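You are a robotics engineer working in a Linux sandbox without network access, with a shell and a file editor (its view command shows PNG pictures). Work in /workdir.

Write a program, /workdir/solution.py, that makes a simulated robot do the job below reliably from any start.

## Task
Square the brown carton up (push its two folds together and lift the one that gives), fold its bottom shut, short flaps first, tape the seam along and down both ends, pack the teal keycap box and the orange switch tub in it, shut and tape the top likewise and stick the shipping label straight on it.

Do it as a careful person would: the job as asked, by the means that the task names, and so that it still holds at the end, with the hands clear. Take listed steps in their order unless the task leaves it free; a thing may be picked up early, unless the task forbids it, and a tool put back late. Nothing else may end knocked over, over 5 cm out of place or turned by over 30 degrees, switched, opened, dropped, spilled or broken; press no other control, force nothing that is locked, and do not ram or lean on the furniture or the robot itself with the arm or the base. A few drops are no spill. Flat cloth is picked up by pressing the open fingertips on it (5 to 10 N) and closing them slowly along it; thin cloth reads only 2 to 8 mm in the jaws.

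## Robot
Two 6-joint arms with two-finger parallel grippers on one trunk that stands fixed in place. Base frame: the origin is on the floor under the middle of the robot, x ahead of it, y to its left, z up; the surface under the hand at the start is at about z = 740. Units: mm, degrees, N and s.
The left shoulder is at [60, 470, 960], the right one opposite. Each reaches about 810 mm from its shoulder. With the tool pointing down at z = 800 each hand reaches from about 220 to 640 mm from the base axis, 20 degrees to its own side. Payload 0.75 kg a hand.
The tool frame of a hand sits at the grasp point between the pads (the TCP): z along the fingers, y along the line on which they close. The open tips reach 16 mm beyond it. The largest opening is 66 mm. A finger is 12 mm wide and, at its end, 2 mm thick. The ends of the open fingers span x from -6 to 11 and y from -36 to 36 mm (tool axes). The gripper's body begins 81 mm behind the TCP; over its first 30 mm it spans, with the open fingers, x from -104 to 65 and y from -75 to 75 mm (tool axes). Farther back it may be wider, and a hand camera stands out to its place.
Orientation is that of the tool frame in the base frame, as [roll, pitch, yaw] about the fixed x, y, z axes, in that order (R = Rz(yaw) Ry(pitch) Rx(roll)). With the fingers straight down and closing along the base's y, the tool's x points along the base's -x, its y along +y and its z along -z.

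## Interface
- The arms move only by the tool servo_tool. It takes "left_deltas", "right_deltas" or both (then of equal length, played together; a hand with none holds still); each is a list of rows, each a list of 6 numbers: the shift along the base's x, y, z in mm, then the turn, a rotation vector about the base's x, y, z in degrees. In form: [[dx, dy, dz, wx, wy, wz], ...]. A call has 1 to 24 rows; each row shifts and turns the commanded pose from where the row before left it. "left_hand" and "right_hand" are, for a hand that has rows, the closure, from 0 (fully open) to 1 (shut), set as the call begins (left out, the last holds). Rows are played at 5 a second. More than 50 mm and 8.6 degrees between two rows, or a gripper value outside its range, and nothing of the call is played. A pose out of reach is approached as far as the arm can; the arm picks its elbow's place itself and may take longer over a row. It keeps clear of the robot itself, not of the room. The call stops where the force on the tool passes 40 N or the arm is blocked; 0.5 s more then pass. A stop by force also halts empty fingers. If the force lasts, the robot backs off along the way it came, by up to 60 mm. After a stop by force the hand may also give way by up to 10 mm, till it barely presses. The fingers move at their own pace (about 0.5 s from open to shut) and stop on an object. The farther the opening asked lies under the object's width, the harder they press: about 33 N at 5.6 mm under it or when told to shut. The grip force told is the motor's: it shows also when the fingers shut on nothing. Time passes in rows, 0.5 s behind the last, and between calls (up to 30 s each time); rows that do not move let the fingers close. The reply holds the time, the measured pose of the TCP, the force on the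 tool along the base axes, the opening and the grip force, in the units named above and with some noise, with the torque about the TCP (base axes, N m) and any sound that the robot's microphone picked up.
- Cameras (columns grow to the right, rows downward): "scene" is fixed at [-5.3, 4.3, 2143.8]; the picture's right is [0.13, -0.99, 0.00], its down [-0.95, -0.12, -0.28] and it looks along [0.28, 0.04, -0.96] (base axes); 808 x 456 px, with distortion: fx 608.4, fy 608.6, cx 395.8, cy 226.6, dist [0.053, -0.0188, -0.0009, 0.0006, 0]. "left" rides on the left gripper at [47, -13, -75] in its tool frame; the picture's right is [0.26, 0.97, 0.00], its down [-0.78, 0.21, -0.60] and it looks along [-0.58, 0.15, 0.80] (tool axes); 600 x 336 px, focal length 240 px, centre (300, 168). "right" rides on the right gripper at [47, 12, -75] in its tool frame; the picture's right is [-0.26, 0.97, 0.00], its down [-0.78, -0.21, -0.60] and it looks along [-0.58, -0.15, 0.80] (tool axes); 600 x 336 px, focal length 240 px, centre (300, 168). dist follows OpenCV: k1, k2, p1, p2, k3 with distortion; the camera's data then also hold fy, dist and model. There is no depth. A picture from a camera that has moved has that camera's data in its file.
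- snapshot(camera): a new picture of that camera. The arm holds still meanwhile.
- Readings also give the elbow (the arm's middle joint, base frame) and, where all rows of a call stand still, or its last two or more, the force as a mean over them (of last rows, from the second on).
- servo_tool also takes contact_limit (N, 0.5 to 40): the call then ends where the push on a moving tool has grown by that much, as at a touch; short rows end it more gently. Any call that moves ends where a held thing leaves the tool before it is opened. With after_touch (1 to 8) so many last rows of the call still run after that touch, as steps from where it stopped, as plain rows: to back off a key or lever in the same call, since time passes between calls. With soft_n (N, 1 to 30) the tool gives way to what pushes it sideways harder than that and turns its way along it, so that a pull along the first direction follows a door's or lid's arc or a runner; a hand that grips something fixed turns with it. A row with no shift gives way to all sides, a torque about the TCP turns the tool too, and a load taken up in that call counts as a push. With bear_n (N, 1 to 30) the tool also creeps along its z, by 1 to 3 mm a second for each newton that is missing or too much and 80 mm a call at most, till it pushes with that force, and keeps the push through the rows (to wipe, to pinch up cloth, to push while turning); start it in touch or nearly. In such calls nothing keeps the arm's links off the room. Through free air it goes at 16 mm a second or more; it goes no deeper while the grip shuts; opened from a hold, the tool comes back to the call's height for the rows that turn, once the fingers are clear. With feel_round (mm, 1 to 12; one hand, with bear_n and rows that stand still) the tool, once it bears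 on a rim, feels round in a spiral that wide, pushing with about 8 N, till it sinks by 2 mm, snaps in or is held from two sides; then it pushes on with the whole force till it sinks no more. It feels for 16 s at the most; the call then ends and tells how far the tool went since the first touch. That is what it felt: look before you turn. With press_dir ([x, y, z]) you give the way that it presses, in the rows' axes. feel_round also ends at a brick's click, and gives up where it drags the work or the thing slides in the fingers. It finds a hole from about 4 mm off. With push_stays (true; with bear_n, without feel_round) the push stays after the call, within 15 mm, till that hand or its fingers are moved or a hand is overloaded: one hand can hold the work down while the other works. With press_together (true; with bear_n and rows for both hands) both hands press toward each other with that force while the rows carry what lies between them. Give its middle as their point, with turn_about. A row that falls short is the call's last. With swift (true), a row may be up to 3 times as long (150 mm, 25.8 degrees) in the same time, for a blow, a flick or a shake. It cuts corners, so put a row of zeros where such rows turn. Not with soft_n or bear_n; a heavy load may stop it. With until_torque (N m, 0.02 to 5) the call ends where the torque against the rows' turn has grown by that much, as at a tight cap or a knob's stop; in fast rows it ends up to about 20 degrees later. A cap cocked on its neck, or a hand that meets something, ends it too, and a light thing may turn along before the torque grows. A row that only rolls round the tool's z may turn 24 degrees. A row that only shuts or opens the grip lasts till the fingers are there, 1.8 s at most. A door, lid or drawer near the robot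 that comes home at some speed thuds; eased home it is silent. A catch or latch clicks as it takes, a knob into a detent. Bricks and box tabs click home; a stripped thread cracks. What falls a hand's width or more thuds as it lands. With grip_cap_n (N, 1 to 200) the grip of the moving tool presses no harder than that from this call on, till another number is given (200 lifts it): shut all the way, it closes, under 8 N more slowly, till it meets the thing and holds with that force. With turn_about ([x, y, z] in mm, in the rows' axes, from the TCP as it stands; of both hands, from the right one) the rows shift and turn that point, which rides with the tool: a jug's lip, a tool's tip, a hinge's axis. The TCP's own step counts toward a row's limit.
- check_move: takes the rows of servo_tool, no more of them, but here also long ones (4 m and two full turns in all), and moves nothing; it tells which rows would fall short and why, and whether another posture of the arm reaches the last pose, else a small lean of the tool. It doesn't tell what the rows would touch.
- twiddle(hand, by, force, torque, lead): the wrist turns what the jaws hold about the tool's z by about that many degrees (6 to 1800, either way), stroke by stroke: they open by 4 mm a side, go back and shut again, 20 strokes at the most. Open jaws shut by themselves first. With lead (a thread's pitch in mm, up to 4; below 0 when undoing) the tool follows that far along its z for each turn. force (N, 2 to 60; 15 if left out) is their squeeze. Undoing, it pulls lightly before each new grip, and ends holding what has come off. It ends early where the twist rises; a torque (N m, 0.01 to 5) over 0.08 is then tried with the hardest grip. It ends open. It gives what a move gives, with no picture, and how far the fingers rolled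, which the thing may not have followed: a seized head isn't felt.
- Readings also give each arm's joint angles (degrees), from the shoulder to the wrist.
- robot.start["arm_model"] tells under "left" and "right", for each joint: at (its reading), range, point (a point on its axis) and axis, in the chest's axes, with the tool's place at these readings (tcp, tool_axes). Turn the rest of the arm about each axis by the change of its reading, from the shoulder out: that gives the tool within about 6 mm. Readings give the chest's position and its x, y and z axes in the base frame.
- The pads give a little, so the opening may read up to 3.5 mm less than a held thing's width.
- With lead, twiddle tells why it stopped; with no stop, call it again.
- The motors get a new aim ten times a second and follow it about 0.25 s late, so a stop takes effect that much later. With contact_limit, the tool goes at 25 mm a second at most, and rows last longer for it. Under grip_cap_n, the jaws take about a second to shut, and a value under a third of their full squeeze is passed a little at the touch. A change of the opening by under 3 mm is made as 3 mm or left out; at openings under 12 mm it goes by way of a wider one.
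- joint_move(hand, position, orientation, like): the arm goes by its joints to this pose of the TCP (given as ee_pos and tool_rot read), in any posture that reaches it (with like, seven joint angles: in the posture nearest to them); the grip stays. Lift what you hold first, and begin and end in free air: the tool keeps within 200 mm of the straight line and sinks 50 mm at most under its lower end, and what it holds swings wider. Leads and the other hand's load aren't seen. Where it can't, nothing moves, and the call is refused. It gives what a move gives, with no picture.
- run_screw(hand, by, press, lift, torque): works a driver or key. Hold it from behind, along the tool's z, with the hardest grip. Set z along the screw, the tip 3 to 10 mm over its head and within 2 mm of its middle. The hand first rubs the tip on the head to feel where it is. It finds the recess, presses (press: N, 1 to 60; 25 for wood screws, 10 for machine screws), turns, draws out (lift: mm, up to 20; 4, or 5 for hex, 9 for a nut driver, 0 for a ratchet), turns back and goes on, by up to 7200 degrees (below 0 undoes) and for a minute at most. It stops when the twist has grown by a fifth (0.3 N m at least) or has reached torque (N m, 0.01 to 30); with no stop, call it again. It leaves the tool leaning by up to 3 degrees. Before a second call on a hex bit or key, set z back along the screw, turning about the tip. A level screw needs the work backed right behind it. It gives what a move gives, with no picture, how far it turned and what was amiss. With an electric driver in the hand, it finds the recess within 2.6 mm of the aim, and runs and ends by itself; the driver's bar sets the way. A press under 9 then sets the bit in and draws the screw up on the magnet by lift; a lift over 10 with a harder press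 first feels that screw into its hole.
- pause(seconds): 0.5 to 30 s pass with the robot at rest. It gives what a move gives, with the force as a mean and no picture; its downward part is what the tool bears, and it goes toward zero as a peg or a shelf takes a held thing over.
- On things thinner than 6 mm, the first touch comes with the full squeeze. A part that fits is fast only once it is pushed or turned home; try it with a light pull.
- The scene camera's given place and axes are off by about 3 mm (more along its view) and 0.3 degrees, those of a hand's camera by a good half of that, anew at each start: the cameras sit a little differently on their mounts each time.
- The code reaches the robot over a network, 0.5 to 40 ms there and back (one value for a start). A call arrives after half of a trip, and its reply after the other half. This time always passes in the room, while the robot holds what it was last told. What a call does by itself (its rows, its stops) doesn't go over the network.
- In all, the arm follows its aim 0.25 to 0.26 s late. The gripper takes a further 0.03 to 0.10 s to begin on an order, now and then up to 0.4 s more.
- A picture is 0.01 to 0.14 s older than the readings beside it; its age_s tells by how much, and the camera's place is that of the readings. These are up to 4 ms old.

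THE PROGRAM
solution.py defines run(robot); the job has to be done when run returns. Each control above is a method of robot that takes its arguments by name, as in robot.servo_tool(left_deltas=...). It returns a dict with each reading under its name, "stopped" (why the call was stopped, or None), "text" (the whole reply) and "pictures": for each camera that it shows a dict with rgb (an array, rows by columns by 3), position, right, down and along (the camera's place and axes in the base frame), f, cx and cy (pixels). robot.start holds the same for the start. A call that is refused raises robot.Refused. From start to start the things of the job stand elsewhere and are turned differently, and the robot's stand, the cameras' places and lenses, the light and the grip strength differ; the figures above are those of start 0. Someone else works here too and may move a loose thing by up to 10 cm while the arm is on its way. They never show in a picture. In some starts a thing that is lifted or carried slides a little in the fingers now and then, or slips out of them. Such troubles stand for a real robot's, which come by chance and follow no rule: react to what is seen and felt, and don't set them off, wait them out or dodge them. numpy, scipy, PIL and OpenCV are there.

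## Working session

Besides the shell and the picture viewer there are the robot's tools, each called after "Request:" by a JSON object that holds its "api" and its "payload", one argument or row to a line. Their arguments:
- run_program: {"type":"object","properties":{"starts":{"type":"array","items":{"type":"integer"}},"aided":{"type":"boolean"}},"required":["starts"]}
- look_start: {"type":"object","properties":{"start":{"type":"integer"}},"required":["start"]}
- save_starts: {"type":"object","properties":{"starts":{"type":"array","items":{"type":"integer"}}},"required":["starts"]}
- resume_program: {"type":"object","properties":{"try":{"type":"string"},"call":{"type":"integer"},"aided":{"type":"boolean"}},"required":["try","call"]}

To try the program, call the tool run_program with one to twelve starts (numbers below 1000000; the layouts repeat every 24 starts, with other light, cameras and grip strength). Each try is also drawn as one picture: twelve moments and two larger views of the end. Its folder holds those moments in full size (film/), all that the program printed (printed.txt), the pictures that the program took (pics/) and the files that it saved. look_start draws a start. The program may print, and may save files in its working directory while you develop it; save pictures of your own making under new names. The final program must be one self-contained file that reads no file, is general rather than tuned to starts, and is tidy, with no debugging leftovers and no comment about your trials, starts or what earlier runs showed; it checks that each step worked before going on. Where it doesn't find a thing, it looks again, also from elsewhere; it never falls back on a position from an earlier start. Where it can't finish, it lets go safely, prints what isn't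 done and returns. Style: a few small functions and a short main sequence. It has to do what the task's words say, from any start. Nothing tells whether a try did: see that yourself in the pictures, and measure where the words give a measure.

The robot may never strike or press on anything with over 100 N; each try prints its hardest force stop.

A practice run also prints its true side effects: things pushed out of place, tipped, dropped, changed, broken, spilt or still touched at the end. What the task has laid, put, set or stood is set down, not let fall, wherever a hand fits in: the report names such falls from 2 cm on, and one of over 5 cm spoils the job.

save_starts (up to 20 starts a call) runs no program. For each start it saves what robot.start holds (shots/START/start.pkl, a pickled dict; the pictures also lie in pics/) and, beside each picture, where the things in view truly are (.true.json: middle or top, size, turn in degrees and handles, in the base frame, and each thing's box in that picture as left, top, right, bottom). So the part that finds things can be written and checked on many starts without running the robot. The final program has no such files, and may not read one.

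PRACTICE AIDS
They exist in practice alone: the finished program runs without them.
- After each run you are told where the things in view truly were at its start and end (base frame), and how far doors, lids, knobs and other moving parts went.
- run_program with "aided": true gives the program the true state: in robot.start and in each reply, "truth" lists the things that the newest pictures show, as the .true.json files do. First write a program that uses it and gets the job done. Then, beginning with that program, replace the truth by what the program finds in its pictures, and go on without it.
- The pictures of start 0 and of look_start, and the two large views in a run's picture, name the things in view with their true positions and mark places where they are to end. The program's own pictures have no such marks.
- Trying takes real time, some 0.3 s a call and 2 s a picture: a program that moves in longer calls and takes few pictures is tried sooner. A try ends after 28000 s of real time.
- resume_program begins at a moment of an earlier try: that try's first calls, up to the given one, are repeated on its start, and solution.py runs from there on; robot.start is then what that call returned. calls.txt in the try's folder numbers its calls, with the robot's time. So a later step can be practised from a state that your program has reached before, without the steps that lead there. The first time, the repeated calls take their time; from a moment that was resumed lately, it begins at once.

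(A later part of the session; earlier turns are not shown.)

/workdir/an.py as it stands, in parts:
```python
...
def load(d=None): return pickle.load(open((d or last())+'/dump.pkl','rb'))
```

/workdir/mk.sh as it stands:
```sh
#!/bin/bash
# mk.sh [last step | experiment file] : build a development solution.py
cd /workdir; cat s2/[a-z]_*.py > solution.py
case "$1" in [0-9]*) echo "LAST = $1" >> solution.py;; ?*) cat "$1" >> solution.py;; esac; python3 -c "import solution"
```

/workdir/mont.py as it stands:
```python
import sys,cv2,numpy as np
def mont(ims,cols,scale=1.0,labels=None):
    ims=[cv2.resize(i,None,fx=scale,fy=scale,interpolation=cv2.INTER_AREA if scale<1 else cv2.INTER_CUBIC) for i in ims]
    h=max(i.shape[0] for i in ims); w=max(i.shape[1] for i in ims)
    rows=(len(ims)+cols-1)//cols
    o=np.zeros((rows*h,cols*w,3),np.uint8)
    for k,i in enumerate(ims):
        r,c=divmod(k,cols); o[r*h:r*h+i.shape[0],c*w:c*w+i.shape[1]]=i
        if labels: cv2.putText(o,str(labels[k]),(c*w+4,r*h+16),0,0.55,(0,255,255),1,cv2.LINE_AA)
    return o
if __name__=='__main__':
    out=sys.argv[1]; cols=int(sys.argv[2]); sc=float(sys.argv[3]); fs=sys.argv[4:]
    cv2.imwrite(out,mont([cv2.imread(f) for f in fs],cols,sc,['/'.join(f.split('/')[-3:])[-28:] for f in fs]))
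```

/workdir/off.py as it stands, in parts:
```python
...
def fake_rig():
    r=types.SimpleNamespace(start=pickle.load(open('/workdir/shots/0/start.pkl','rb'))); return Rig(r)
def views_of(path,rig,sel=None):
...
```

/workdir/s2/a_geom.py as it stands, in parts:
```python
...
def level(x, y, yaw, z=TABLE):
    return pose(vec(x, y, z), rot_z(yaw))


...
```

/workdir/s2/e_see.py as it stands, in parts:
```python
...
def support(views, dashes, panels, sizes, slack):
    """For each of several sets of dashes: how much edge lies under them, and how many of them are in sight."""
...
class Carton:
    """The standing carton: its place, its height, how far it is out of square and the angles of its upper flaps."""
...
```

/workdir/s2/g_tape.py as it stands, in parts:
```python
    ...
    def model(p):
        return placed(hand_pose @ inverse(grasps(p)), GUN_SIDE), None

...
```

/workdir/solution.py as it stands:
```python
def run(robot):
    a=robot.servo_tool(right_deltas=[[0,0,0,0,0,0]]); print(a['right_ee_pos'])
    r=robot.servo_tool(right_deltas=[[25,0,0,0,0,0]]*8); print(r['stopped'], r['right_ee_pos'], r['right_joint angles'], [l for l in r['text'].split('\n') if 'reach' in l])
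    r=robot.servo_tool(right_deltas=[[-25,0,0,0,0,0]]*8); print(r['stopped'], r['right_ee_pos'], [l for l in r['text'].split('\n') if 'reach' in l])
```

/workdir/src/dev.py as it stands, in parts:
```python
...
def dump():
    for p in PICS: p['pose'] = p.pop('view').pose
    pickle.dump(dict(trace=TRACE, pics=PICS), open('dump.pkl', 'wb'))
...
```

```bash
cd /workdir; cat s2/g_tape.py s2/h_main.py s2/z_dev.py
```

```text
# ---------------------------------------------------------------- taping

ROLLER = vec(142, -51, 30)
GUN_GRASP = pose((-35, -17, 24), aim(-UP, (0, -1, 0)))
GUN_SHAPE = ([(35 + 40 * cos(a), 8 + 40 * sin(a), z, 15) for a in range(0, 360, 36) for z in (14, 44)]
             + [(x, -18, 29, 18) for x in (-140, -110, -80)] + [(142, -51, z, 13) for z in (12, 46)])
GUN_SIDE = dashed(vec((-37.5, -37.5, 70.5, 148.5, 142, 101, -37.5), (-32.5, 24.5, 24.5, -46.5, -57, -45.5, -32.5), -1),
                  vec((-45, -153, -153, -45), (-29, -29, -8, -8), 12), circle(35, 8, 5, 54)[2:12], circle(35, 8, 4, 37)[2:8])
UNFLIPPED, FLIPPED = (vec(25, -18, 108, 0, bend, -10) for bend in (17, -17))  # postures with the gun hanging high up

# Along the seam: where the roller is (x, z), how the gun leans, and the push (x, z).
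UP_THE_NEAR_END = [(-117, -20, -10, 3.5, 3), (-117, 0, -15, 3, 3)]
ONTO_THE_TOP = [(-113, 11, -20, 2, 2), (-103, 15, -22, 1, 0), (-85, 12, -22, 1, -6)]
ALONG_THE_TOP = [(-40, 12, -15, 1, -10), (20, 12, 0, 1, -10), (80, 12, 0, 1, -10)]
DOWN_THE_FAR_END = [(100, 12, 15, 1, -8), (118, 13, 35, 1, -3), (130, 0, 55, 0, 0), (130, -42, 60, 0, 0),
                    (120, -42, 60, -3, 0), (119, -50, 58, -3, 0)]
CUTTING = [(119, -50, lean, -3, 0) for lean in (42, 36, 30)]


def gun_pose(x, z, lean):
    """The hanging gun in the frame of the carton's top, with its roller at x and z."""
    return tip_at(vec(x, 0, z), aim((0, 1, 0), (-cos(lean), 0, sin(lean))), ROLLER)


STROKE = np.array([gun_pose(*at) for at in ((-128, -42, -6), (-85, 12, -22), (40, 12, 0), (130, 0, 55), (130, -50, 60), (150, -50, 35))])


def holding_poses():
    """Choices for the open right hand that holds both long flaps down at the seam."""
    x, tilt, way = combinations((20, 40, 60), range(10, 36, 5), (0, 15, 30))
    return tip_at(vec(x, 0, 0), rot_z(way) @ rot_y(180 - tilt))[x - 3 * tilt * cos(2 * way) > -15]


def taping_scores(rig, sites):
    needs = []
    for top in (UPRIGHT, UPSIDE_DOWN):
        carton = Carton(np.eye(4), top)
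        pinches = [[pinch_pose(carton, angle, spin) for angle in (-10, 42)] for spin in (1, -1)]
        needs += [(rig.left, raised(STROKE, top)[None] @ GUN_GRASP, {"flipped": True, "held": in_tool(GUN_GRASP, GUN_SHAPE), "opening": 22}),
                  (rig.right, raised(np.array(pinches), -TABLE), {}),
                  (rig.right, np.stack([raised(holding_poses(), top + up) for up in (0, 60)], 1), {"opening": OPEN})]
    cramped = np.maximum(25 - np.minimum(footprint_gaps(rig, sites, 109, 79), origin(sites)[:, 0] - rig.edge - 65), 0)
    return site_scores(rig, sites, needs, cramped + remoteness(sites, 395, 10, 29, 4))


def take_gun(rig):
    """Pick the gun up by its handle and swing it upright. Returns where it lay."""
    arm = rig.left

    def plan(place):
        choices = place @ pose(origin(GUN_GRASP), rot_z(vec(*range(-12, 13, 2))) @ GUN_GRASP[:3, :3])
        twist = np.abs(np.arange(-12, 13, 2)) + 99 * (room(arm.joints(choices)) < 3)
        return [choices[twist.argmin()]]

    grasp, = approach(rig, arm, GUN, plan)
    rig.move({arm: raised(grasp, 45)}, grips={arm: 50})
    rig.settle(arm)
    rig.move({arm: grasp}, step=10)
    rig.grip({arm: 0})
    check_grip(arm, GUN, 22)
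    hold_gun(arm, GUN_GRASP)
    place = rig.places.pop(GUN)
    try:
        rig.move({arm: raised(grasp, 100)}, step=20)
        travel(rig, {arm: forward(arm.side, UNFLIPPED)})
        check_grip(arm, GUN, 22)
    except Failed:
        arm.hold()
        rig.places[GUN] = place
        raise
    rig.jump(arm, FLIPPED)
    return grasp @ inverse(GUN_GRASP)


def hold_gun(arm, grasp):
    arm.hold(in_tool(grasp, GUN_SHAPE), 4.0, apply(inverse(grasp), (20, 0, 28)), apply(inverse(grasp), ROLLER))


def put_gun_back(rig, place, grasp):
    arm = rig.left
    put = place @ pose(origin(GUN_GRASP), rot_y(-np.clip(bearing(*grasp[(2, 0), 2] * (-1, 1)), -5, 15)) @ GUN_GRASP[:3, :3])
    travel(rig, {arm: forward(arm.side, FLIPPED)})
    rig.jump(arm, UNFLIPPED)
    travel(rig, {arm: raised(put, 110)})
    rig.move({arm: raised(put, 35)})
    arm.hold()
    rig.move({arm: put}, step=5)
    rig.grip({arm: 50})
    rig.move({arm: raised(put, 100)})
    rig.places[GUN] = place


def fit_gun(hand_pose, views):
    """The hand's pose on the gun, which may have slid and turned in the fingers, and how well that fits the views."""
    def grasps(p):
        return pose(origin(GUN_GRASP) + p[..., 3:], rot_y(-p[..., 0]) @ rot_x(p[..., 1]) @ rot_z(p[..., 2]) @ GUN_GRASP[:3, :3])

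    def model(p):
        return placed(hand_pose @ inverse(grasps(p)), GUN_SIDE), None

    fits = [fit(views, model, (turn, 0, 0, 0, 0, 0), (12, 5, 4, 12, 8, 12), ((0, 3, 4, 5), range(6))) for turn in (-10, 5, 20, 35)]
    best, quality = max(fits, key=lambda found: found[1])
    return grasps(best), quality


def measure_gun(rig):
    """Where the hand is on the hanging gun, as the other hand's camera shows it."""
    arm, frame = rig.left, rig.carton.frame
    travel(rig, {arm: frame @ gun_pose(-165, 70, -6) @ GUN_GRASP})
    gun, views = arm.pose @ inverse(GUN_GRASP), []
    for way in (122, 55):
        views += views_from(rig, {rig.right: vantage(rig, rig.right, apply(gun, (40, 0, 29)), 270, (55, 65, 75),
                                                     yaw_of(frame) + way + vec(-6, 0, 6))})[1:]
    grasp, quality = fit_gun(arm.pose, views)
    gun_note(rig, grasp, quality)  # DEV
    if quality < 0.2:
        raise Failed("the tape gun does not show in the hand")
    hold_gun(arm, grasp)
    return grasp


def hold_flaps(rig):
    """Press both long flaps shut with the open right hand."""
    arm, carton = rig.right, rig.carton
    gun = block(carton.frame @ gun_pose(-90, 12, -22), (-153, -60, 0), (150, 60, 58))
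    choices = carton.frame @ holding_poses()
    T = best_poses(rig, arm, np.stack([choices, raised(choices, 70)], 1), [carton.blocks(range(4)) + [gun]], OPEN)[0]
    travel(rig, {arm: raised(T, 75)}, OPEN)
    rig.move({arm: raised(T, 55)})
    rig.settle(arm)
    rig.move({arm: (raised(T, 20), -12 * UP)}, step=6)
    rig.move({arm: (T, -20 * UP)}, step=6, grips={arm: 56})
    if origin(arm.pose)[2] > origin(T)[2] + 12:
        raise Failed("the long flaps do not press shut")
    carton.flaps[:] = 90
    return T


def press(rig, arm, points, obstacles, force, tilts=(10, 20, 30, 40)):
    """Press on some points in turn with the shut fingertips, and stay on the last."""
    axes = best_axes(rig, arm, lambda axes: [tip_at(point + up * UP, axes) for up in (0, 40) for point in points[::3]],
                     [obstacles] * 2 * len(points[::3]), tilts)
    travel(rig, {arm: tip_at(points[0] + 40 * UP, axes)}, 0)
    for point in points:
        rig.follow({arm: [raised(arm.target, 15)] * (point is not points[0]) + [tip_at(point + 12 * UP, axes)]})
        rig.move({arm: (tip_at(point, axes), -force * UP)}, step=6)


def run_tape(rig, grasp):
    """Lay tape up the near end, along the seam and down the far end, and cut it."""
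    (left, right), carton = rig.arms, rig.carton

    def lead(stations, step=6, swerve=0):
        frame = rig.carton.frame @ pose((-121, 0, 0), rot_z(swerve)) @ pose((121, 0, 0))
        for x, z, lean, forward_push, upward_push in stations:
            rig.move({left: pushing(frame, gun_pose(x, z, lean) @ grasp, forward_push, 0, upward_push)}, step=step)
            tape_note(rig, grasp, (x, z, lean))  # DEV

    held = hold_flaps(rig)
    after_hold(rig)  # DEV
    lead([(-140, 20, -6, 0, 0), (-130, -42, -6, 0, 0)], step=15)
    rig.settle(left)
    rig.heard = ""
    for swerve in (0, 3, -3, 6, -6):
        lead([(-118, -42, -6, 4, 0)], swerve=swerve)
        if "rip" in rig.heard:
            break
    else:
        raise Failed("the tape does not catch on the carton")
    lead(UP_THE_NEAR_END, swerve=swerve)
    lead(ONTO_THE_TOP)
    rig.move({right: raised(held, 60)}, step=12)
    rig.move({right: shifted(held, 60 * UP - 170 * carton.frame[:3, 1])})
    lead(ALONG_THE_TOP, step=10)
    press(rig, right, [apply(carton.frame, (-50, -45, 0))], carton.blocks(range(4)) + arm_blocks(left), 10, (20, 30, 40, 45))
    lead(DOWN_THE_FAR_END)
    rig.heard = ""
    lead(CUTTING)
    log('cut:', rig.heard)  # DEV
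    lead([(150, -50, 35, 0, 0), (160, 90, 10, 0, 0)], step=10)
    rig.move({right: raised(right.pose, 60)})
    park(rig, right)


def tape_seam(rig):
    if room(joints(1, rig.carton.frame @ STROKE @ GUN_GRASP, flipped=True)).min() < 11:
        swivel(rig)
        fold_long_flaps(rig)
    park(rig, rig.right)
    place = persist(rig, take_gun)
    stage(rig, 'gun', place=place)  # DEV
    grasp = measure_gun(rig)
    run_tape(rig, grasp)
    put_gun_back(rig, place, grasp)
    if observe(rig).flaps[[LEFT, RIGHT]].min() < 78:
        raise Failed("the tape does not hold the flaps")


# ---------------------------------------------------------------- turning the carton over and packing it

def side_pose(side, gap, spin, tilt):
    """An open hand against a long wall, in a frame in the middle of the carton."""
    return tip_at(vec(0, side * (75 + gap), 0), rot_y(spin) @ aim((0, -side, 0), (1, 0, 0)) @ rot_y(tilt))


def turning_way(start, end, turn):
    """Frames of the carton's middle as it is lifted, turned by an angle and set down, with the angles turned."""
    angles = np.r_[[0] * 4, np.linspace(0, turn, 9), turn, turn]
    lifts = np.r_[108, 138, 155, 170, [175] * 9, 74, 60] if turn else np.r_[130, [140] * 13, 128]
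    shares = np.r_[0, np.linspace(0, 1, 4), [1] * 10]
    return raised(stepped(start, difference(start, end) * shares[:, None]), lifts) @ pose(axes=rot_y(-angles)), angles


def turning_choices(side, way, angles):
    spin, tilt = combinations(range(0, 360, 15), (-12, 12))
    stations = [(0, 40, 120), (0, 40, 0), *((i, 0, 0) for i in range(0, len(way), 2)), (-1, 40, 0), (-1, 40, 120)]
    return np.stack([raised(way[i], up) @ side_pose(side, gap, spin, tilt * cos(angles[i])) for i, gap, up in stations], 1), spin, tilt


def turning_site(rig):
    sites = level(*combinations(np.arange(max(rig.edge + 100, 320), 440, 20), range(-30, 160, 20), (-10, 0, 10)))
    needs = [(arm, turning_choices(arm.side, *turning_way(np.eye(4), np.eye(4), 180))[0], {"opening": OPEN}) for arm in rig.arms]
    cramped = np.maximum(20 - footprint_gaps(rig, sites, 125, 79), 0)
    return sites[site_scores(rig, sites, needs, cramped + remoteness(sites, *origin(rig.carton.frame)[:2], 0, 4)).argmax()]


def take_between(rig, site, turn):
    """Take the upside-down carton between both hands by its long walls and set it down at a site, turned over or not."""
    way, angles = turning_way(raised(rig.carton.frame, -UPSIDE_DOWN), site, turn)
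    holds = {}
    for arm in rig.arms:
        choices, spins, tilts = turning_choices(arm.side, way, angles)
        best = best_of(rig, arm, choices, (), OPEN)
        holds[arm] = spins[best], tilts[best]

    def both(i, gap=0, push=0, up=0):
        return {arm: (raised(way[i], up) @ side_pose(arm.side, gap, spin, tilt * cos(angles[i])), -arm.side * push * way[i][:3, 1])
                for arm, (spin, tilt) in holds.items()}

    travel(rig, poses_of(both(0, 40, up=120)), OPEN)
    rig.follow(together([both(0, 35), both(0, 8)]))
    rig.follow(together([both(0), both(0, push=11)]), step=5)
    rig.follow(together([both(i, push=11) for i in range(1, len(way) - 1)]), step=15, turn=6, batch=12)
    rig.follow(together([both(-1, push=11), both(-1, 6, up=2)]), step=5)
    rig.follow(together([both(-1, 40, up=2), both(-1, 40, up=120)]), step=15)
    rig.carton = Carton(site, UPRIGHT) if turn else Carton(site, UPSIDE_DOWN, 0, rig.carton.flaps)
    observe(rig)


def turn_over(rig):
    site = turning_site(rig)
    way = turning_way(raised(rig.carton.frame, -UPSIDE_DOWN), site, 180)
    if min(margins(rig, arm, turning_choices(arm.side, *way)[0], (), OPEN).max() for arm in rig.arms) < 5:
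        take_between(rig, site, 0)
    take_between(rig, site, 180)


def spread_long_flaps(rig):
    for _ in range(3):
        if rig.carton.flaps[[LEFT, RIGHT]].max() < -25:
            return
        push_flaps(rig, {rig.left: LEFT, rig.right: RIGHT}, -85, 4)
        observe(rig)
    raise Failed("the long flaps do not stay spread")


def pack(rig, name):
    floor = raised(rig.carton.frame, 10 - UPRIGHT)
    if name == KEYCAPS:
        y, goals = -24, [pose((x, 0, 3), rot_x(-8) @ rot_z(turn)) for x in (-20, 0, 20) for turn in (0, 180)]
    else:
        y, goals = 38, [pose((x, 0, 0), rot_z(turn)) for x in (-25, 0, 25) for turn in range(0, 360, 15)]
    carry(rig, rig.right, name, floor @ shifted(np.array(goals), (0, y, 0)), 120 * UP - y * floor[:3, 1], spare=10)
    del rig.places[name]


# ---------------------------------------------------------------- the label

def label_pinches():
    """Choices for the right hand on the end of the label that hangs over the feeder, in the label's frame."""
    return np.array([tip_at(vec(-36, y, 0), rot_z(turn) @ rot_y(tilt) @ aim((1, 0, 0), (0, 0, spin)))
                     for y, turns in ((0, (-20, 0, 20)), (-22, (20, 35, 50))) for turn in turns
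                     for tilt in (25, 30, 35) for spin in (1, -1)])


def laying_pose(pinch, angle, up=0, back=0):
    """The hand that holds the label by one end while the other end lies in its place."""
    return shifted(pinch, (86 - 86 * cos(angle) - back, 0, 86 * sin(angle) + up))


def take_label(rig):
    """Peel the label off its feeder. Returns the hand's pose on the label and the label's goal."""
    arm, carton = rig.right, rig.carton
    at = raised(rig.places[LABEL], 75)
    label = raised(locate(rig, LABEL, views_from(rig, {arm: vantage(rig, arm, origin(at), 230, (0, 15, 30))})), 75)
    goals, pinches = zip(*itertools.product([carton.frame, carton.frame @ pose(axes=rot_z(180))], label_pinches()))
    back = pose((0, 0, -45))
    choices = [[label @ pinch, label @ pinch @ back, goal @ laying_pose(pinch, 6), label @ shifted(pinch, (-32, 0, 80)),
                goal @ laying_pose(pinch, 44, 35), goal @ laying_pose(pinch, 6, 50, 60)] for goal, pinch in zip(goals, pinches)]
    best = best_of(rig, arm, choices, [carton.blocks()] * 4, 14, [LABEL])
    pinch, before, _, peeled, *_ = choices[best]
    travel(rig, {arm: raised(before, 40)}, 22)
    rig.move({arm: before})
    rig.settle(arm)
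    rig.move({arm: pinch}, step=6)
    rig.settle(arm)
    rig.grip({arm: 0})
    rig.move({arm: peeled}, step=6, batch=4)
    return pinches[best], goals[best]


def stick_label(rig):
    (left, right), carton = rig.arms, rig.carton
    pinch, goal = persist(rig, take_label)

    def laying(angle, up=0, back=0):
        return goal @ laying_pose(pinch, angle, up, back)

    right.hold(in_tool(pinch, [(x, 0, -x / 2 - 20, 35) for x in (0, 30)]))
    travel(rig, {right: laying(44, 35)})
    right.hold()
    rig.move({right: laying(44, 12)})
    rig.settle(right)
    rig.follow({right: [laying(44), laying(30, back=1), laying(18, back=2), laying(6, back=3)]}, step=5, batch=4)
    press(rig, left, [apply(goal, (28, 0, 0))], carton.blocks(range(4)) + hand_blocks(laying(6)), 8)
    rig.grip({right: 12})
    rig.move({right: laying(6, 4, 40)}, step=5)
    rig.move({right: laying(6, 50, 60)})
    park(rig, right)
    rig.move({left: raised(left.target, 40)})
    spots = [(0, 0), (-38, 0), (-38, 26), (0, 26), (38, 26), (38, -26), (0, -26), (-38, -26)]
    press(rig, left, [apply(goal, (x, y, 0)) for x, y in spots], carton.blocks(range(4)), 8)
    rig.move({left: raised(left.target, 60)})


# ---------------------------------------------------------------- the job

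def clear_table(rig):
    for name in sorted((KEYCAPS, TUB), key=lambda name: origin(rig.places[name])[1]):
        persist(rig, set_aside, name)
    park(rig, rig.right)


def fold_bottom(rig):
    tuck_short_flaps(rig)
    swivel(rig)
    fold_long_flaps(rig)


def fill(rig):
    swivel(rig)
    spread_long_flaps(rig)
    park(rig, rig.left)
    for name in (KEYCAPS, TUB):
        persist(rig, pack, name)


def fold_top(rig):
    observe(rig)
    tuck_short_flaps(rig)
    fold_long_flaps(rig)


STEPS = [survey, clear_table, square_up, fold_bottom, tape_seam, turn_over, fill, fold_top, tape_seam, stick_label, park]

import pickle, os, glob, inspect, time, traceback
np.set_printoptions(suppress=True, linewidth=250, precision=1)
START = int(os.getcwd().split('start')[-1]) if 'start' in os.getcwd() else -1
class D: calls = 0; truth = None; known = {}; t = 0; pics = []; gauge = np.eye(4); pairs = []; extra = {}; rows = []
def log(*a):
    with open('log.txt', 'a') as f: print(*a, file=f)
SKIP = ('pick_best', 'site_scores', 'better_site', 'vantage', 'approach', 'ask', 'play', 'follow', 'move', 'grip', 'wait', 'settle', 'travel', 'best_of', 'best_poses', 'best_axes', 'views_from', 'persist', '__init__', 'lead', 'plan', 'jump', 'g')
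def where():
    f = inspect.currentframe().f_back.f_back
    while f.f_code.co_name in SKIP or f.f_code.co_name.startswith('<'): f = f.f_back
    return '%s:%d' % (f.f_code.co_name, f.f_lineno)
def tstate():
    T = {t['name']: t for t in D.truth or []}
    return ' '.join(''.join(w[0] for w in n.split()[2:]) + '=%d' % t['now'] for n, t in sorted(T.items()) if 'now' in t and abs(t['now']) > 3)
def note(rig, r, args):
    arms = [a for a in rig.arms if a.name + '_deltas' in args or args.get('hand') == a.name]
    s = ' #%d %s ' % (D.calls, where())
    for a in arms: s += '%s%s e%s F%s w%.1f ' % (a.name[0], np.int32(origin(a.pose)), np.int32(np.rint(difference(a.target, a.pose)[:3])), np.int32(r[a.name + '_ft_force']), a.opening)
    for t in D.truth or []:
        if rig.left.weight and t['name'] == 'blue tape gun': s += 'slip%s ' % np.int32(np.rint(true_slip(rig, t)[0]))
    extra = [l for l in r['text'].split('\n') if not l.startswith(('left', 'right', 'chest', 't:', 'truth', 'stops so far', 'stopped in row'))]
    log(s, ('STOP ' + r['stopped'][:120]) if r['stopped'] else '', extra or '', tstate())
def keep(rig, v):
    D.pics.append(dict(cam=v.name, rgb=cv2.imencode('.jpg', v.rgb, [cv2.IMWRITE_JPEG_QUALITY, 97, cv2.IMWRITE_JPEG_SAMPLING_FACTOR, cv2.IMWRITE_JPEG_SAMPLING_FACTOR_444])[1], pose=v.pose, focal=v.focal, centre=v.centre, dist=v.dist, where=where(),
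        q={a.name: a.q + a.offsets for a in rig.arms}, opening={a.name: a.opening for a in rig.arms}, truth=D.truth, call=D.calls, gauge=D.gauge, carton=rig.carton and (rig.carton.top, rig.carton.state()), view=v if len(D.pics) < 19 else None))
    log(' #%d PIC %d %s' % (D.calls, len(D.pics) - 1, v.name))
def plan_note(arm, scores): log(' ' * int(scores.max() > 3) + 'plan', where(), arm.name[0], round(scores.max()))
def route_note(arm, way, margin):
    if margin < 0 or len(way) > 1: log(' ' * int(margin >= 0) + 'route', where(), arm.name[0], len(way), round(margin))
def site_note(rig, sites, score, cost, needs, but):
    i = score.argmax(); log('site', where(), origin(sites[i])[:2], round(yaw_of(sites[i])), 'margins', [round(margins(rig, a, sites[i] @ c, but=but, **d).max()) for a, c, d in needs], 'score', round(score[i]), 'here', round(score[0]))
def trouble_note(step, trouble): log('TROUBLE', step.__name__, trouble, '#%d' % D.calls, [(f.name, f.lineno) for f in traceback.extract_tb(trouble.__traceback__) if f.name not in SKIP][-2:])
def true_place(T, name):
    if name == FLAT: t = T['brown carton inside']; return level(*t['top'][:2], t['yaw']) @ pose((75, 40, 0))
    t = T[{KEYCAPS: 'teal keycap box', TUB: 'orange switch tub', GUN: 'blue tape gun', LABEL: 'shipping label'}[name]]
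    return level(*t['centre'][:2], t['yaw'] + 90 * (name == LABEL))
def find_note(rig, name, match, guess, found, quality):
    s = 'find %s m%.2f q%.2f %s %d' % (name, match, quality, np.int32(origin(found)[:2]), yaw_of(found))
    try:
        T = true_place(D.known, name); E = inverse(D.gauge @ T) @ found
        s += ' err %s %.1f' % (origin(E)[:2], 0 if name == TUB else wrap(yaw_of(E), 180 if name == KEYCAPS else 360))
        if len(D.pairs) < 5:
            D.pairs.append((origin(T), origin(found)))
            if len(D.pairs) == 5:
                a, b = np.array(D.pairs).transpose(1, 0, 2)
                p = least_squares(lambda p: (apply(level(*p, 0), a) - b).ravel(), [0, 0, 0], loss='soft_l1', f_scale=2); D.gauge = level(*p.x, 0); s += ' gauge %s res %s' % (p.x, norm(p.fun.reshape(-1, 3)))
    except KeyError: pass
    log(s)
def true_state(K, guess, gauge):
    """x, y, yaw, skew, flaps of the standing carton; None if it does not stand"""
    c = {}
    for n, t in K.items():
        w = n.split()
        if n == 'brown carton':
            if abs(t['tilt'] - 90) > 12 or abs(t['foot_top_z'][1] - t['foot_top_z'][0] - 95) > 20: return None
            c['front'] = t['centre']
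        elif n.endswith('wall'): c[w[2]] = t['centre']
        elif n.endswith('flap'): c.setdefault(w[2], t['pivot'])
    if len(c) < 3: return None
    c = {n: apply(gauge, p)[:2] for n, p in c.items()}
    for a, b, e, f in (('left', 'right', 'front', 'back'), ('right', 'left', 'front', 'back'), ('front', 'back', 'left', 'right'), ('back', 'front', 'left', 'right')):
        if a not in c: c[a] = c[e] + c[f] - c[b]
    yaw = guess + wrap(bearing(*(c['left'] - c['right'])) - guess, 180); mid = sum(c.values()) / 4
    skew = -wrap(bearing(*(c['front'] - c['back'])) - yaw - 90, 180); frame = level(*mid, yaw); flaps = np.full(4, np.nan)
    for n, t in K.items():
        if n.endswith('flap') and t['pivot'][2] > 825:
            p = apply(inverse(frame), apply(gauge, t['pivot'])); flaps[round(bearing(p[0] / 107, p[1] / 77) / 90) % 4] = t['now']
    return np.r_[mid, yaw, skew, flaps]
TRUTH = True
def carton_note(rig, c, quality):
    s = 'carton #%d P%d q%.2f %s' % (D.calls, len(D.pics) - 3, quality, np.int32(np.rint(c.state())))
    t = true_state({t['name']: t for p in D.pics[-3:] for t in p['truth'] or []}, yaw_of(rig.carton.frame), D.gauge)
    D.pics[-1]['fit'] = c.state(), quality, t
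    log(s, '' if t is None else 'true %s' % np.round(t))
    if t is None or not TRUTH: return c, quality
    t = np.where(np.isnan(t), c.state(), t)
    return Carton(level(*t[:3]), c.top, t[3], t[4:]), 1
def true_slip(rig, t):
    c, h = apply(D.gauge, [t['centre'], t['handles'][0]]); T = rig.left.pose
    G = lambda p: shifted(GUN_GRASP, (p[1], 0, p[2])) @ pose((0, 0, 0), rot_y(p[0]))
    r = least_squares(lambda p: np.r_[(apply(T @ inverse(G(p)), [(0, 0, 29), (-93, -17, 29)]) - [c, h]).ravel(), p[1] * .1, p[2] * .1], [0, 0, 0])
    return r.x, G(r.x)
def gun_note(rig, grasp, quality):
    s = 'gun q%.2f %s' % (quality, difference(GUN_GRASP, grasp))
    if 'blue tape gun' in D.known: x, G = true_slip(rig, D.known['blue tape gun']); s += ' true %s roller err %s' % (x, apply(G @ inverse(grasp), ROLLER) - ROLLER)
    log(s)
def tape_note(rig, grasp, want):
    T = inverse(rig.carton.frame) @ rig.left.pose @ inverse(grasp); log(' roller', want, apply(T, ROLLER).round(), round(bearing(-T[2, 0], -T[0, 0])))
def after_hold(rig):
    View(rig); View(rig, rig.right); carton_note(rig, rig.carton, 0)
class Counting:
    def __init__(s, robot): s._r = robot; s.start = robot.start; s.Refused = robot.Refused; D.truth = robot.start.get('truth'); D.known = {t['name']: t for t in D.truth or []}
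    def __getattr__(s, name):
        def g(**kw):
            D.calls += 1; r = getattr(s._r, name)(**kw); D.truth = r.get('truth', D.truth); D.t = r.get('t', D.t)
            D.known.update({t['name']: t for t in r.get('truth', [])})
            return r
        return g
def stage(rig, name, **extra):
    rig.wait(); log('== STAGE', name, 'call', D.calls, 't', round(D.t), 'cpu', round(time.process_time()))
    r = {k: v for k, v in rig.__dict__.items() if k not in ('robot', 'left', 'right', 'arms', 'carton')}
    pickle.dump(dict(name=name, step=D.step, call=D.calls, rig=r, arms=[a.__dict__ for a in rig.arms], carton=rig.carton and (rig.carton.top, rig.carton.state()), known=D.known, gauge=D.gauge, extra=extra), open('state_%.2f.pkl' % D.t, 'wb'))
def restore(rig, d):
    rig.__dict__.update(d['rig'])
    for a, v in zip(rig.arms, d['arms']): a.__dict__.update(v)
    if d['carton']: top, p = d['carton']; rig.carton = Carton(level(*p[:3]), top, p[3], p[4:])
    D.known, D.gauge, D.calls, D.extra, D.pairs, D.step = d['known'], d['gauge'], d['call'], d['extra'], [0] * 5, d['step']
def run(robot):
    robot = Counting(robot); D.step = -1
    if robot.start['t'] > 0:
        robot.start = {**robot.start, 'pictures': pickle.load(open('/workdir/shots/0/start.pkl', 'rb'))['pictures']}
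    rig = Rig(robot)
    if robot.start['t'] > 0:
        f = min(sorted(glob.glob('/workdir/runs/*_start%d/state_*.pkl' % START))[::-1], key=lambda f: round(abs(float(f[:-4].split('_')[-1]) - robot.start['t']), 1))
        log('resumed', f, robot.start['t']); restore(rig, pickle.load(open(f, 'rb')))
    try:
        if 'experiment' in globals(): experiment(rig)
        else:
            for D.step in range(D.step + 1, LAST):
                STEPS[D.step](rig); stage(rig, STEPS[D.step].__name__)
    except Failed as e: trouble_note(run, e); View(rig); View(rig, rig.left); View(rig, rig.right)
    except Exception: log('CRASH', traceback.format_exc())
    finally:
        for p in D.pics:
            v = p.pop('view'); p['pose'] = v.pose if v else p['pose']
        pickle.dump(dict(pics=D.pics), open('dump.pkl', 'wb'))
LAST = len(STEPS)
```

```bash
cd /workdir; ./mk.sh; cat dry.py; cat lg.sh; cat sh.py; ls runs | tail; (time python3 dry.py 6) 2>&1 | tail -30
```

```text
# dry run of the job on a kinematic stand-in: dry.py [-v] starts...
import sys,os,pickle,glob,types,time,traceback
src=''.join(open(f).read() for f in sorted(glob.glob('/workdir/s2/[a-z]_*.py'))); exec(compile(src,'solution.py','exec'))
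V='-v' in sys.argv; SAG=SAG*0; PLAY=PLAY*0; PLAY_BY_LOAD=PLAY_BY_LOAD*0
def log(*a):
    s=' '.join(map(str,a))
    if V or not s.startswith((' ','fold miss','gain','cut')): print('   ',s)
class Fake:
    Refused=ZeroDivisionError
    def __init__(s): s.start=pickle.load(open('/workdir/shots/0/start.pkl','rb')); s.worst={}
    def reply(s):
        r=dict(stopped=None,text='heard: rip snap\n')
        for a in s.rig.arms:
            T=s.T[a.name]; r[a.name+'_ee_pos']=origin(T); r[a.name+'_tool_rot']=Rotation.from_matrix(T[:3,:3]).as_euler('xyz',True); r[a.name+'_grip_width']=max(s.o[a.name],2.4)
            r[a.name+'_joint angles']=[0]*5+[a.aim[4],0]
        return r
    def pause(s,**k): return s.reply()
    def joint_move(s,hand,position,orientation,like): s.T[hand]=pose(position,Rotation.from_euler('xyz',orientation,True).as_matrix()); r=s.reply(); r[hand+'_joint angles'][5]=like[5]; return r
    def servo_tool(s,**k):
        D.calls+=1; P={}
        for a in s.rig.arms:
            s.o[a.name]=OPEN*(1-k[a.name+'_hand']) if a.name+'_hand' in k else s.o[a.name]; P[a]=[]
            for row in k.get(a.name+'_deltas',[]): s.T[a.name]=stepped(s.T[a.name],np.array(row)); P[a].append(s.T[a.name])
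        r=s.reply()
        for a in s.rig.arms: a.read(r)
        for a,Ts in P.items():
            if not Ts: continue
            q=a.joints(np.array(Ts)); sp=np.r_[hand_spheres(a,s.o[a.name])[16:],a.held]
            sets={'furn%d'%i:[b] for i,b in enumerate(s.rig.furniture)}; sets.update({n:[block(T,*b) for b in THINGS[n].boxes] for n,T in s.rig.places.items()})
            sets['arm']=arm_blocks(s.rig.other(a))
            for n,B in sets.items():
                g=gaps(a,q[-1:] if n=='arm' else q,sp,B).min()
                if g<3 and not (n=='furn0' and len(a.held)): key=(where2(),a.name[0],n); s.worst[key]=min(s.worst.get(key,99),round(g))
            if room(q).min()<2: s.worst[(where2(),a.name[0],'room')]=round(room(q).min())
        return r
def where2():
    f=inspect.currentframe().f_back.f_back
    while f.f_code.co_name in SKIP: f=f.f_back
    return f.f_code.co_name
def note(*a): pass
def stage(*a,**k): pass
tape_note=after_hold=find_note=check_grip=note
def carton_note(rig,c,q): return c,q
gun_note=note
def fit_gun(*a): return GUN_GRASP,1
def View(*a): return None
def find(rig,views,name,*a,**k): return rig.places[name]
def _fitted(self,*a): return self,1
Carton.fitted=_fitted
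def dry(s):
    fake=Fake(); rig=fake.rig=Rig(fake); fs=sorted(glob.glob('/workdir/lay/%d.pkl'%s)); rig.__dict__.update(pickle.load(open(fs[-1],'rb')))
    rig.furniture=rig.furniture[:4]+[block(pose(shoulder(arm.side)), (-55, -55, -130), (55, 55, 45)) for arm in rig.arms]
    fake.T={a.name:forward(a.side,PARKED[a.name]) for a in rig.arms}; fake.o={a.name:66 for a in rig.arms}
    for a in rig.arms: a.aim=PARKED[a.name]; a.read(fake.reply()); a.command=a.reading
    D.calls=0; t=time.time(); print('start',s,'edge',rig.edge)
    for step in STEPS[1:LAST]:
        try: step(rig)
        except Failed as e: trouble_note(step,e); break
    print('    calls',D.calls,'cpu',round(time.time()-t),' '.join('%s/%s/%s:%d'%(*k,v) for k,v in fake.worst.items()))
    return rig
if __name__=='__main__':
    LAST=int(os.environ.get('LAST',99))
    for s in sys.argv[1:]:
        if s!='-v': dry(int(s))
#!/bin/bash
# lg.sh RUN [start] : brief logs of a run;  V=1 verbose; FROM=regex skips up to it
for d in /workdir/runs/0$1_start${2:-*} /workdir/runs/$1_start${2:-*}; do [ -d $d ] || continue; echo "--- ${d##*/}"
if [ -n "$V" ]; then cat $d/log.txt; else grep -v '^ ' $d/log.txt; fi | sed -n "/${FROM:-.}/,\$p" | sed -e 's/\. / /g; s/\.\]/]/g; s/  */ /g; s/\[ /[/g; s/ \]/]/g; s/ w6[56]\.[0-9]//g; s/ w0\.[0-9]//g; s/_scores:[0-9]*//; s/ margins//; s/== STAGE/==/' | cut -c1-${W:-200}; done
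# sh.py RUN_START indices [cols scale] : montage of a run's pictures; env M=1 draws the carton known at the next picture; Z zooms the scene
import os
from off import *
a=sys.argv[1:]; n,s=a[0].split('_'); d='runs/%03d_start%s'%(int(n),s); P=pickle.load(open(d+'/dump.pkl','rb'))['pics']
idx=eval('list(range(len(P)))[%s]'%a[1]) if ':' in a[1] else eval('[%s]'%a[1])
cols=int(a[2]) if len(a)>2 else 3; sc=float(a[3]) if len(a)>3 else .9; o=[]; rig=fake_rig()
for i,v in zip(idx,views_of(d,rig,idx)):
    dashes=None
    if os.environ.get('M'):
        nxt=next((p['carton'] for p in P[i+1:] if p['carton'] and p['call']>P[i]['call']+3),P[-1]['carton']); top,p=nxt
        dashes=Carton(level(*p[:3]),top).model(p[None])[0][0]
    im=draw(v,dashes,mask=False)
    if v.name=='scene':
        c=v.project(vec(400,60,860)); k=v.focal[0]/norm(origin(v.pose)-[400,60,860])*float(os.environ.get('Z',1.5))
        im=cv2.warpAffine(im,np.array([[k,0,c[0]-300*k],[0,k,c[1]-168*k]]),(600,336),flags=cv2.INTER_CUBIC|cv2.WARP_INVERSE_MAP)
    o.append(im)
cv2.imwrite('v/a.png',mont(o,cols,sc,['%d %s #%d'%(i%len(P),P[i]['cam'],P[i]['call']) for i in idx]))
068_start17
068_start2
068_start8
069_start0
069_start1
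069_start3
069_start4
069_start5
069_start6
070_start1
start 6 edge 198.0
    site squaring_scores:1197 [363.  85.] -100 margins [16, 18, 11, 11] score -1 here -1010
    slide clearance 8.0 16 21 [363 295 -71] [363 235 -85] [ 363  160 -100] [ 363   85 -100]
    site squaring_scores:1197 [363.  85.] -100 margins [16, 18, 11, 11] score -1 here -1013
    slide clearance 8.0 14 19 [363 265 -71] [363 205 -85] [ 363  130 -100]
    site squaring_scores:1197 [363.  85.] -100 margins [16, 18, 11, 11] score -1 here -1
    site taping_scores:1542 [368.   5.] 27 margins [0, 15, 20, 17, 7, 20] score -1 here -1009
    site taping_scores:1542 [368.   5.] 27 margins [0, 15, 20, 17, 7, 20] score -1 here -1
    site turning_site:1723 [360.  10.] 0 margins [14, 14] score 0 here -15
    site taping_scores:1542 [368.   5.] 27 margins [0, 15, 20, 17, 7, 20] score -1 here -1004
    site taping_scores:1542 [368.   5.] 27 margins [0, 15, 20, 17, 7, 20] score -1 here -1
    plan pusher:1387 l 2
    plan take_label:1799 r -27
    calls 393 cpu 13 slide_flat/r/furn1:3 carry/r/room:0 run_tape/l/label:2

real	0m13.472s
user	0m13.290s
sys	0m0.360s
```

```bash
cd /workdir; cat off.py; cat t1.py; grep -h "^carton" runs/069_start*/log.txt | cut -c1-150
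```

```text
# offline helpers on the new sources
import pickle,glob,sys,time,types
for f in sorted(glob.glob('/workdir/s2/[a-x]_*.py')): exec(compile(open(f).read(),f,'exec'))
from mont import mont
np.set_printoptions(suppress=True, linewidth=200, precision=1)
log=print
def note(*a): pass
keep=plan_note=route_note=find_note=carton_note=note
def fake_rig():
    r=types.SimpleNamespace(start=pickle.load(open('/workdir/shots/0/start.pkl','rb'))); return Rig(r)
def views_of(path,rig,sel=None):
    out=[]; P=pickle.load(open(path if path.endswith('pkl') else path+'/dump.pkl','rb'))['pics']
    for p in (P if sel is None else [P[i] for i in sel]):
        v=View.__new__(View); v.pose,v.focal,v.centre,v.dist,v.name=p['pose'],p['focal'],p['centre'],p['dist'],p['cam']
        v.rgb=p['rgb'] if p['rgb'].ndim==3 else cv2.imdecode(p['rgb'],1)
        v.arm={'left':rig.left,'right':rig.right}.get(v.name); v.truth=p['truth']; v.cache={}; v.call=p['call']; v.extra=p
        for a in rig.arms: a.q=p['q'][a.name] if 'q' in p else joints(a.side,p['tools'][a.name]); a.opening=p['opening'][a.name]
        if '066' in path and len(out)<19:
            for a,(o,m) in zip(rig.arms,pickle.load(open(path+'/cal.pkl','rb'))[0]): a.q=a.q+o
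        v.free=v.free_of_arms(rig); out.append(v)
    return out
def draw(v,dashes=None,col=(0,255,0),im=None,mask=True):
    if im is None:
        im=(255*(v.rgb[...,::-1]/255.)**.75).astype(np.uint8).copy()
        if mask: im[(v.free-cv2.erode(v.free,np.ones((3,3))))>0]=(0,0,255)
    if dashes is not None:
        for a in v.project(dashes.mean(1)):
            if np.abs(a).max()<2000: cv2.circle(im,tuple(np.rint(a).astype(int)),1,col,-1)
    return im
def true_place(T,name):
    if name==FLAT: t=T['brown carton inside']; return level(*t['top'][:2],t['yaw'])@pose((75,40,0))
    t=T[{KEYCAPS:'teal keycap box',TUB:'orange switch tub',GUN:'blue tape gun',LABEL:'shipping label'}[name]]
    return level(*t['centre'][:2],t['yaw']+90*(name==LABEL))
from off import *
rig=fake_rig(); arm=rig.left
S=np.array([gun_pose(*at[:3]) for at in [(-140,20,-6),(-130,-42,-6)]+UP_THE_NEAR_END+ONTO_THE_TOP+ALONG_THE_TOP+DOWN_THE_FAR_END+CUTTING+[(150,-50,35),(160,90,10)]])
for x,y in ((350,10),(350,50),(390,10),(390,50),(420,10)):
  for yaw in (20,27,34,41,48):
    o=''
    for top in (170,98):
        F=level(x,y,yaw,740+top); o+=' | '
        for s in (-10,0,10,20,30):
            q=joints(1,F@S@GUN_GRASP@pose(axes=rot_y(s)),True); o+='%4d'%room(q).min()
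        c=Carton(F,top)
        o+=' p%3d h%3d'%(max(room(joints(-1,np.array([pinch_pose(c,a,sp) for a in (-10,42)]))).min() for sp in (1,-1)), room(joints(-1,np.stack([F@raised(holding_poses(),u) for u in (0,60)],1))).min(1).max())
    print(x,y,yaw,o)
carton #179 P31 q0.27 [384 139  74   7  27  -1   1  -1] true [383. 143.  74.   7.  26.  -1.  -0.  -1.]
carton #196 P34 q0.31 [387 148  77   2  44   0  69  -2] true [387. 149.  77.   3.  89.  -1.  67.  -1.]
carton #210 P37 q0.33 [389 150  77   2  77   0  86  -2] true [390. 152.  78.   2.  75.  -1.  86.  -1.]
carton #222 P40 q0.30 [345   7  28   3  78  -1  85   0] true [345.   8.  28.   3.  75.  -1.  86.  -1.]
carton #251 P43 q0.27 [351  -2  24  -3  81   1  82  19] true [352.  -2.  24.   0.  80.   1.  82.  18.]
carton #278 P46 q0.28 [358  -8  22   3  92  45  78  18] true [357.  -7.  22.   1.  88.  45.  85.  18.]
carton #292 P49 q0.32 [358  -8  22   3  92  51  85  49] true [356.  -8.  22.   1.  88.  50.  88.  46.]
carton #331 P57 q0.00 [356  -8  22   1  90  90  90  90] true [356.  -8.  23.   3.  90.  90.  90.  90.]
carton #377 P60 q0.27 [351  -7  24   2  88 176  86  14] true [351.  -7.  24.   2.  90.  90.  90.  90.]
carton #394 P63 q0.26 [366 -11   0  -4  -1  -3   1   3] true [366.  -8.  -0.  -2.  -1.  -0.   1.   1.]
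carton #407 P66 q0.24 [346   4  26  -2  -2  -1   3   3] true [346.   6.  27.  -2.  -1.  -1.   1.   1.]
carton #421 P69 q0.27 [346   6  26  -2  -1 -39   2 -38] true [345.   7.  27.  -2.  -1. -38.   1. -38.]
carton #474 P78 q0.26 [347   7  27  -1   0 -37   1 -37] true [346.   7.  27.  -2.  -1. -38.   1. -38.]
carton #490 P81 q0.34 [350   7  26  -2  72 -37  74 -38] true [348.   8.  26.  -2.  69. -38.  71. -38.]
carton #504 P84 q0.31 [349   7  26  -2  73 -12  73 -14] true [348.   7.  26.  -3.  69. -13.  71. -14.]
carton #536 P87 q0.29 [356  10  18  -4  92  -1  72  10] true [357.   9.  19.  -2.  87.  -4.  71.  10.]
carton #564 P90 q0.29 [368   6  14  -4  90  -1  77  15] true [367.   7.  14.  -2.  86.  -3.  71.  13.]
carton #593 P93 q0.29 [377   0  10  -2  94  32  83  16] true [377.   0.  11.  -0.  84.  31.  86.  14.]
carton #607 P96 q0.35 [373   2   9  -3  93  44  87  46] true [373.   4.   9.  -0.  87.  44.  87.  45.]
carton #672 P114 q0.00 [373   4   9   0  90  90  90  90] true [373.   4.   9.  -1.  90.  89.  90.  89.]
carton #174 P31 q0.32 [371 143  84  11  29  -4   2  -4] true [372. 144.  83.  10.  29.  -3.  -0.  -1.]
carton #191 P34 q0.39 [377 147  85   3  73  -2  87  -4] true [377. 147.  85.   3.  73.  -1.  87.  -1.]
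carton #203 P37 q0.33 [342  52  34   3  74  -1  85  -1] true [342.  51.  33.   2.  73.  -2.  87.  -1.]
carton #234 P40 q0.34 [346  50  32   3  82   3  85  18] true [346.  49.  31.   1.  78.   2.  84.  18.]
carton #260 P43 q0.35 [349  47  30   3  92  46  83  20] true [348.  47.  29.   2.  88.  45.  87.  18.]
carton #274 P46 q0.35 [347  47  27   3  93  50  87  46] true [346.  47.  27.   2.  88.  49.  88.  47.]
carton #313 P54 q0.00 [346  47  27   2  90  90  90  90] true [346.  47.  28.   2.  90.  90.  90.  90.]
carton #358 P57 q0.28 [348  53  31   2  85 110  85  93] true [347.  53.  30.   2.  90.  90.  90.  90.]
carton #373 P60 q0.31 [343  52   0   2  87 156  87 105] true [342.  52.  -0.   2.  90.  90.  90.  90.]
carton #389 P63 q0.32 [347  51   1  -3   1  -2  -2   3] true [345.  52.   2.  -2.  -0.  -0.   0.   1.]
carton #402 P66 q0.30 [345  51  33  -2  -2  -1   3   0] true [346.  51.  33.  -2.  -0.  -1.   0.   1.]
carton #416 P69 q0.30 [345  53  33  -1   0 -37   1 -41] true [344.  53.  33.  -3.  -0. -38.   0. -39.]
carton #472 P78 q0.30 [337  49  34  -1  -1 -40   0 -42] true [337.  49.  33.  -2.  -0. -38.  -0. -39.]
carton #488 P81 q0.36 [338  48  32  -2  93 -38  72 -40] true [337.  48.  33.  -3.  89. -38.  71. -39.]
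carton #502 P84 q0.36 [340  44  32  -3  91 -16  73   1] true [339.  45.  32.  -2.  88. -14.  71.   1.]
carton #532 P87 q0.35 [348  44  25  -2  89  -6  74  14] true [348.  45.  25.  -2.  86.  -5.  71.  12.]
carton #562 P90 q0.35 [362  42  20  -3  89  38  85  16] true [361.  41.  21.  -1.  84.  36.  86.  15.]
carton #576 P93 q0.36 [357  42  19   1  91  46  83  46] true [358.  42.  19.  -1.  87.  46.  87.  45.]
carton #615 P101 q0.00 [358  42  19  -1  90  90  90  90] true [358.  42.  19.  -1.  90.  90.  90.  90.]
carton #661 P104 q0.31 [357  42  19  -1  85 155  82 114] true [357.  42.  20.  -0.  90.  90.  90.  90.]
carton #175 P31 q0.24 [371 150  87  11  34   1  -1  -2] true [371. 151.  85.   9.  32.  -3.   0.  -1.]
carton #184 P33 q0.29 [366 147  82  10  33  -1   0  -4] true [366. 148.  81.   9.  32.  -3.  -0.  -1.]
carton #201 P36 q0.34 [368 150  82   2  73  -1  89  -3] true [368. 151.  82.   3.  74.  -1.  90.  -1.]
carton #213 P39 q0.32 [368   7  27   3  76  -1  88  -2] true [368.   5.  27.   2.  73.  -1.  90.  -1.]
carton #241 P42 q0.32 [374   2  24   3  80   2  84  18] true [374.   1.  24.   1.  78.   2.  85.  19.]
carton #269 P45 q0.34 [380  -2  20   4  88  45  83  19] true [380.  -2.  21.   1.  88.  46.  86.  18.]
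carton #283 P48 q0.36 [380  -1  20   3  89  49  85  47] true [379.  -2.  20.   1.  88.  50.  88.  47.]
carton #324 P56 q0.00 [379  -2  20   1  90  90  90  90] true [298. -71.  18.   1.  88.  57.  88.  44.]
```

```bash
cd /workdir; cat > t4.py <<'EOF'
from off import *
rig=fake_rig()
cases=[]
for d in sorted(glob.glob('runs/069_start*')):
    P=pickle.load(open(d+'/dump.pkl','rb'))['pics']
    for i,p in enumerate(P):
        if 'fit' in p and p['fit'][1]>0: cases.append((d,i,p['carton'],p['fit']))
print(len(cases))
for d,i,(top,prior),(st,q,t) in cases:
    if t is not None and t[5]>85:
        views=views_of(d,rig,[i-2,i-1,i]); c=Carton(level(*t[:3]),top,t[3],t[4:])
        for k in (5,7):
            S=np.tile(t,(19,1)); S[:,k]=np.arange(0,181,10)
            tot,seen=support(views,*c.model(S),c.sizes,1); print(d[-1],i,k,np.round(tot).astype(int))
for d,i,(top,prior),(st,q,t) in cases:
    if t is not None and 40<t[5]<60 and t[7]>40:
        views=views_of(d,rig,[i-2,i-1,i]); c=Carton(level(*t[:3]),top,t[3],t[4:])
        for k in (5,7):
            S=np.tile(st,(19,1)); S[:,k]=st[k]+np.arange(-40,141,10)
            tot,seen=support(views,*c.model(S),c.sizes,1); print('open',d[-1],i,k,np.round(tot).astype(int))
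EOF
python3 t4.py; for s in 0 4 5 6; do ./lg.sh 69 $s | grep -v "^find\|^site\|^carton" | tail -8; done
```

```text
43
0 62 5 [81 81 74 76 92 72 67 82 76 78 84 91 92 95 91 93 89 93 96]
0 62 7 [76 78 71 68 72 75 67 76 74 78 80 85 82 82 83 80 84 80 81]
1 59 5 [ 86  96  88  86  84  80  87  87  84  87  91 100  97  96  96  99  96  97 101]
1 59 7 [82 77 79 86 85 80 74 85 78 86 86 90 90 88 88 87 87 92 91]
1 62 5 [80 83 81 81 76 79 73 83 81 79 84 91 92 92 91 90 90 93 95]
1 62 7 [79 87 86 75 76 73 79 87 77 79 85 90 87 87 88 90 86 87 91]
1 106 5 [74 86 86 82 88 77 81 88 78 87 90 98 93 94 93 95 95 93 99]
1 106 7 [ 86  94  87  88  85  83  80  86  83  88  91  99  98  96  95  94 103  94 104]
open 0 51 5 [102 103  96 105 127 105  97 102 101 107 108 110 108 107 114 112 108 109 102]
open 0 51 7 [108 106 103 100 127 111 109 104 105 109 108 109 109 108 109 111 108 110 107]
open 0 98 5 [106 104 102 102 135 114 113 103 101 106 106 109 110 112 109 119 112 112 112]
open 0 98 7 [117 108 107 108 135 110 109 109 103 109 109 109 110 112 112 119 112 116 120]
open 1 48 5 [108 110 104 104 135 107  99  93  95 106 106 108 108 107 107 110 112 111 110]
open 1 48 7 [114 111 115 111 135 116 104 115 115 119 116 115 117 117 117 117 120 122 119]
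open 1 95 5 [116 113 113 110 141 129 123 107 107 121 119 121 120 118 117 118 119 122 120]
open 1 95 7 [114 115 113 113 141 119 118 124 116 121 116 119 118 118 118 118 118 118 132]
open 6 50 5 [131 120 119 128 150 125 118 120 117 127 128 128 127 130 131 128 130 127 133]
open 6 50 7 [119 123 119 122 150 126 125 124 121 126 124 123 126 123 122 127 124 126 125]
== tape_seam call 378 t 596 cpu 52
== turn_over call 395 t 637 cpu 56
== fill call 468 t 737 cpu 65
== fold_top call 608 t 963 cpu 83
== gun call 651 t 1030 cpu 88
true slip [37 -4.7 -4.2] [-2.7 -0.1 0.2 -2.7 -0.8 -0.7]
[76.1 3.8 105.8 -179.5 -17.2 171.9]
TROUBLE run the left arm does not reach [185 -37 1035] #672 [('rows_needed', 255), ('leg', 248)]
fold miss [0.1 -2.1] span 374.1
fold miss [-0.5 -2.1] span 359.6
fold miss [-4.4 -10.9] span 277.6
TROUBLE push_folds the fingers slid over the folds #183 [('push_folds', 1304)]
TROUBLE push_folds the flat carton is not to be seen #214 [('place_flat', 1271), ('locate', 910)]
TROUBLE push_folds the flat carton is not to be seen #245 [('place_flat', 1271), ('locate', 910)]
TROUBLE push_folds the flat carton is not to be seen #276 [('place_flat', 1271), ('locate', 910)]
TROUBLE run the flat carton is not to be seen #276 [('place_flat', 1271), ('locate', 910)]
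fold miss [1.1 -2.5] span 378.4
fold miss [-0.6 0.6] span 378.1
fold miss [-0.6 0.4] span 361.4
fold miss [-0.1 0.4] span 360.8
gain 11.3
TROUBLE push_folds a move was stopped: out of reach #180 [('push_folds', 1314)]
[69.3 64.7 15.1 -26.5 88.9 74.7]
TROUBLE run the right arm does not reach [366 85 912] #183 [('rows_needed', 255), ('leg', 248)]
fold miss [2.2 -0.5] span 358.6
gain 10.6
== square_up call 185 t 284 cpu 32
== fold_bottom call 284 t 446 cpu 47
== gun call 303 t 493 cpu 49
true slip [34.2 -9.7 -2.9] [-2.3 -0.5 0.2 -2.5 -1.2 -0.6]
[74.1 8.7 97.9 174.3 -17.5 179.4]
TROUBLE run the left arm does not reach [219 -64 1050] #333 [('rows_needed', 255), ('leg', 248)]
```

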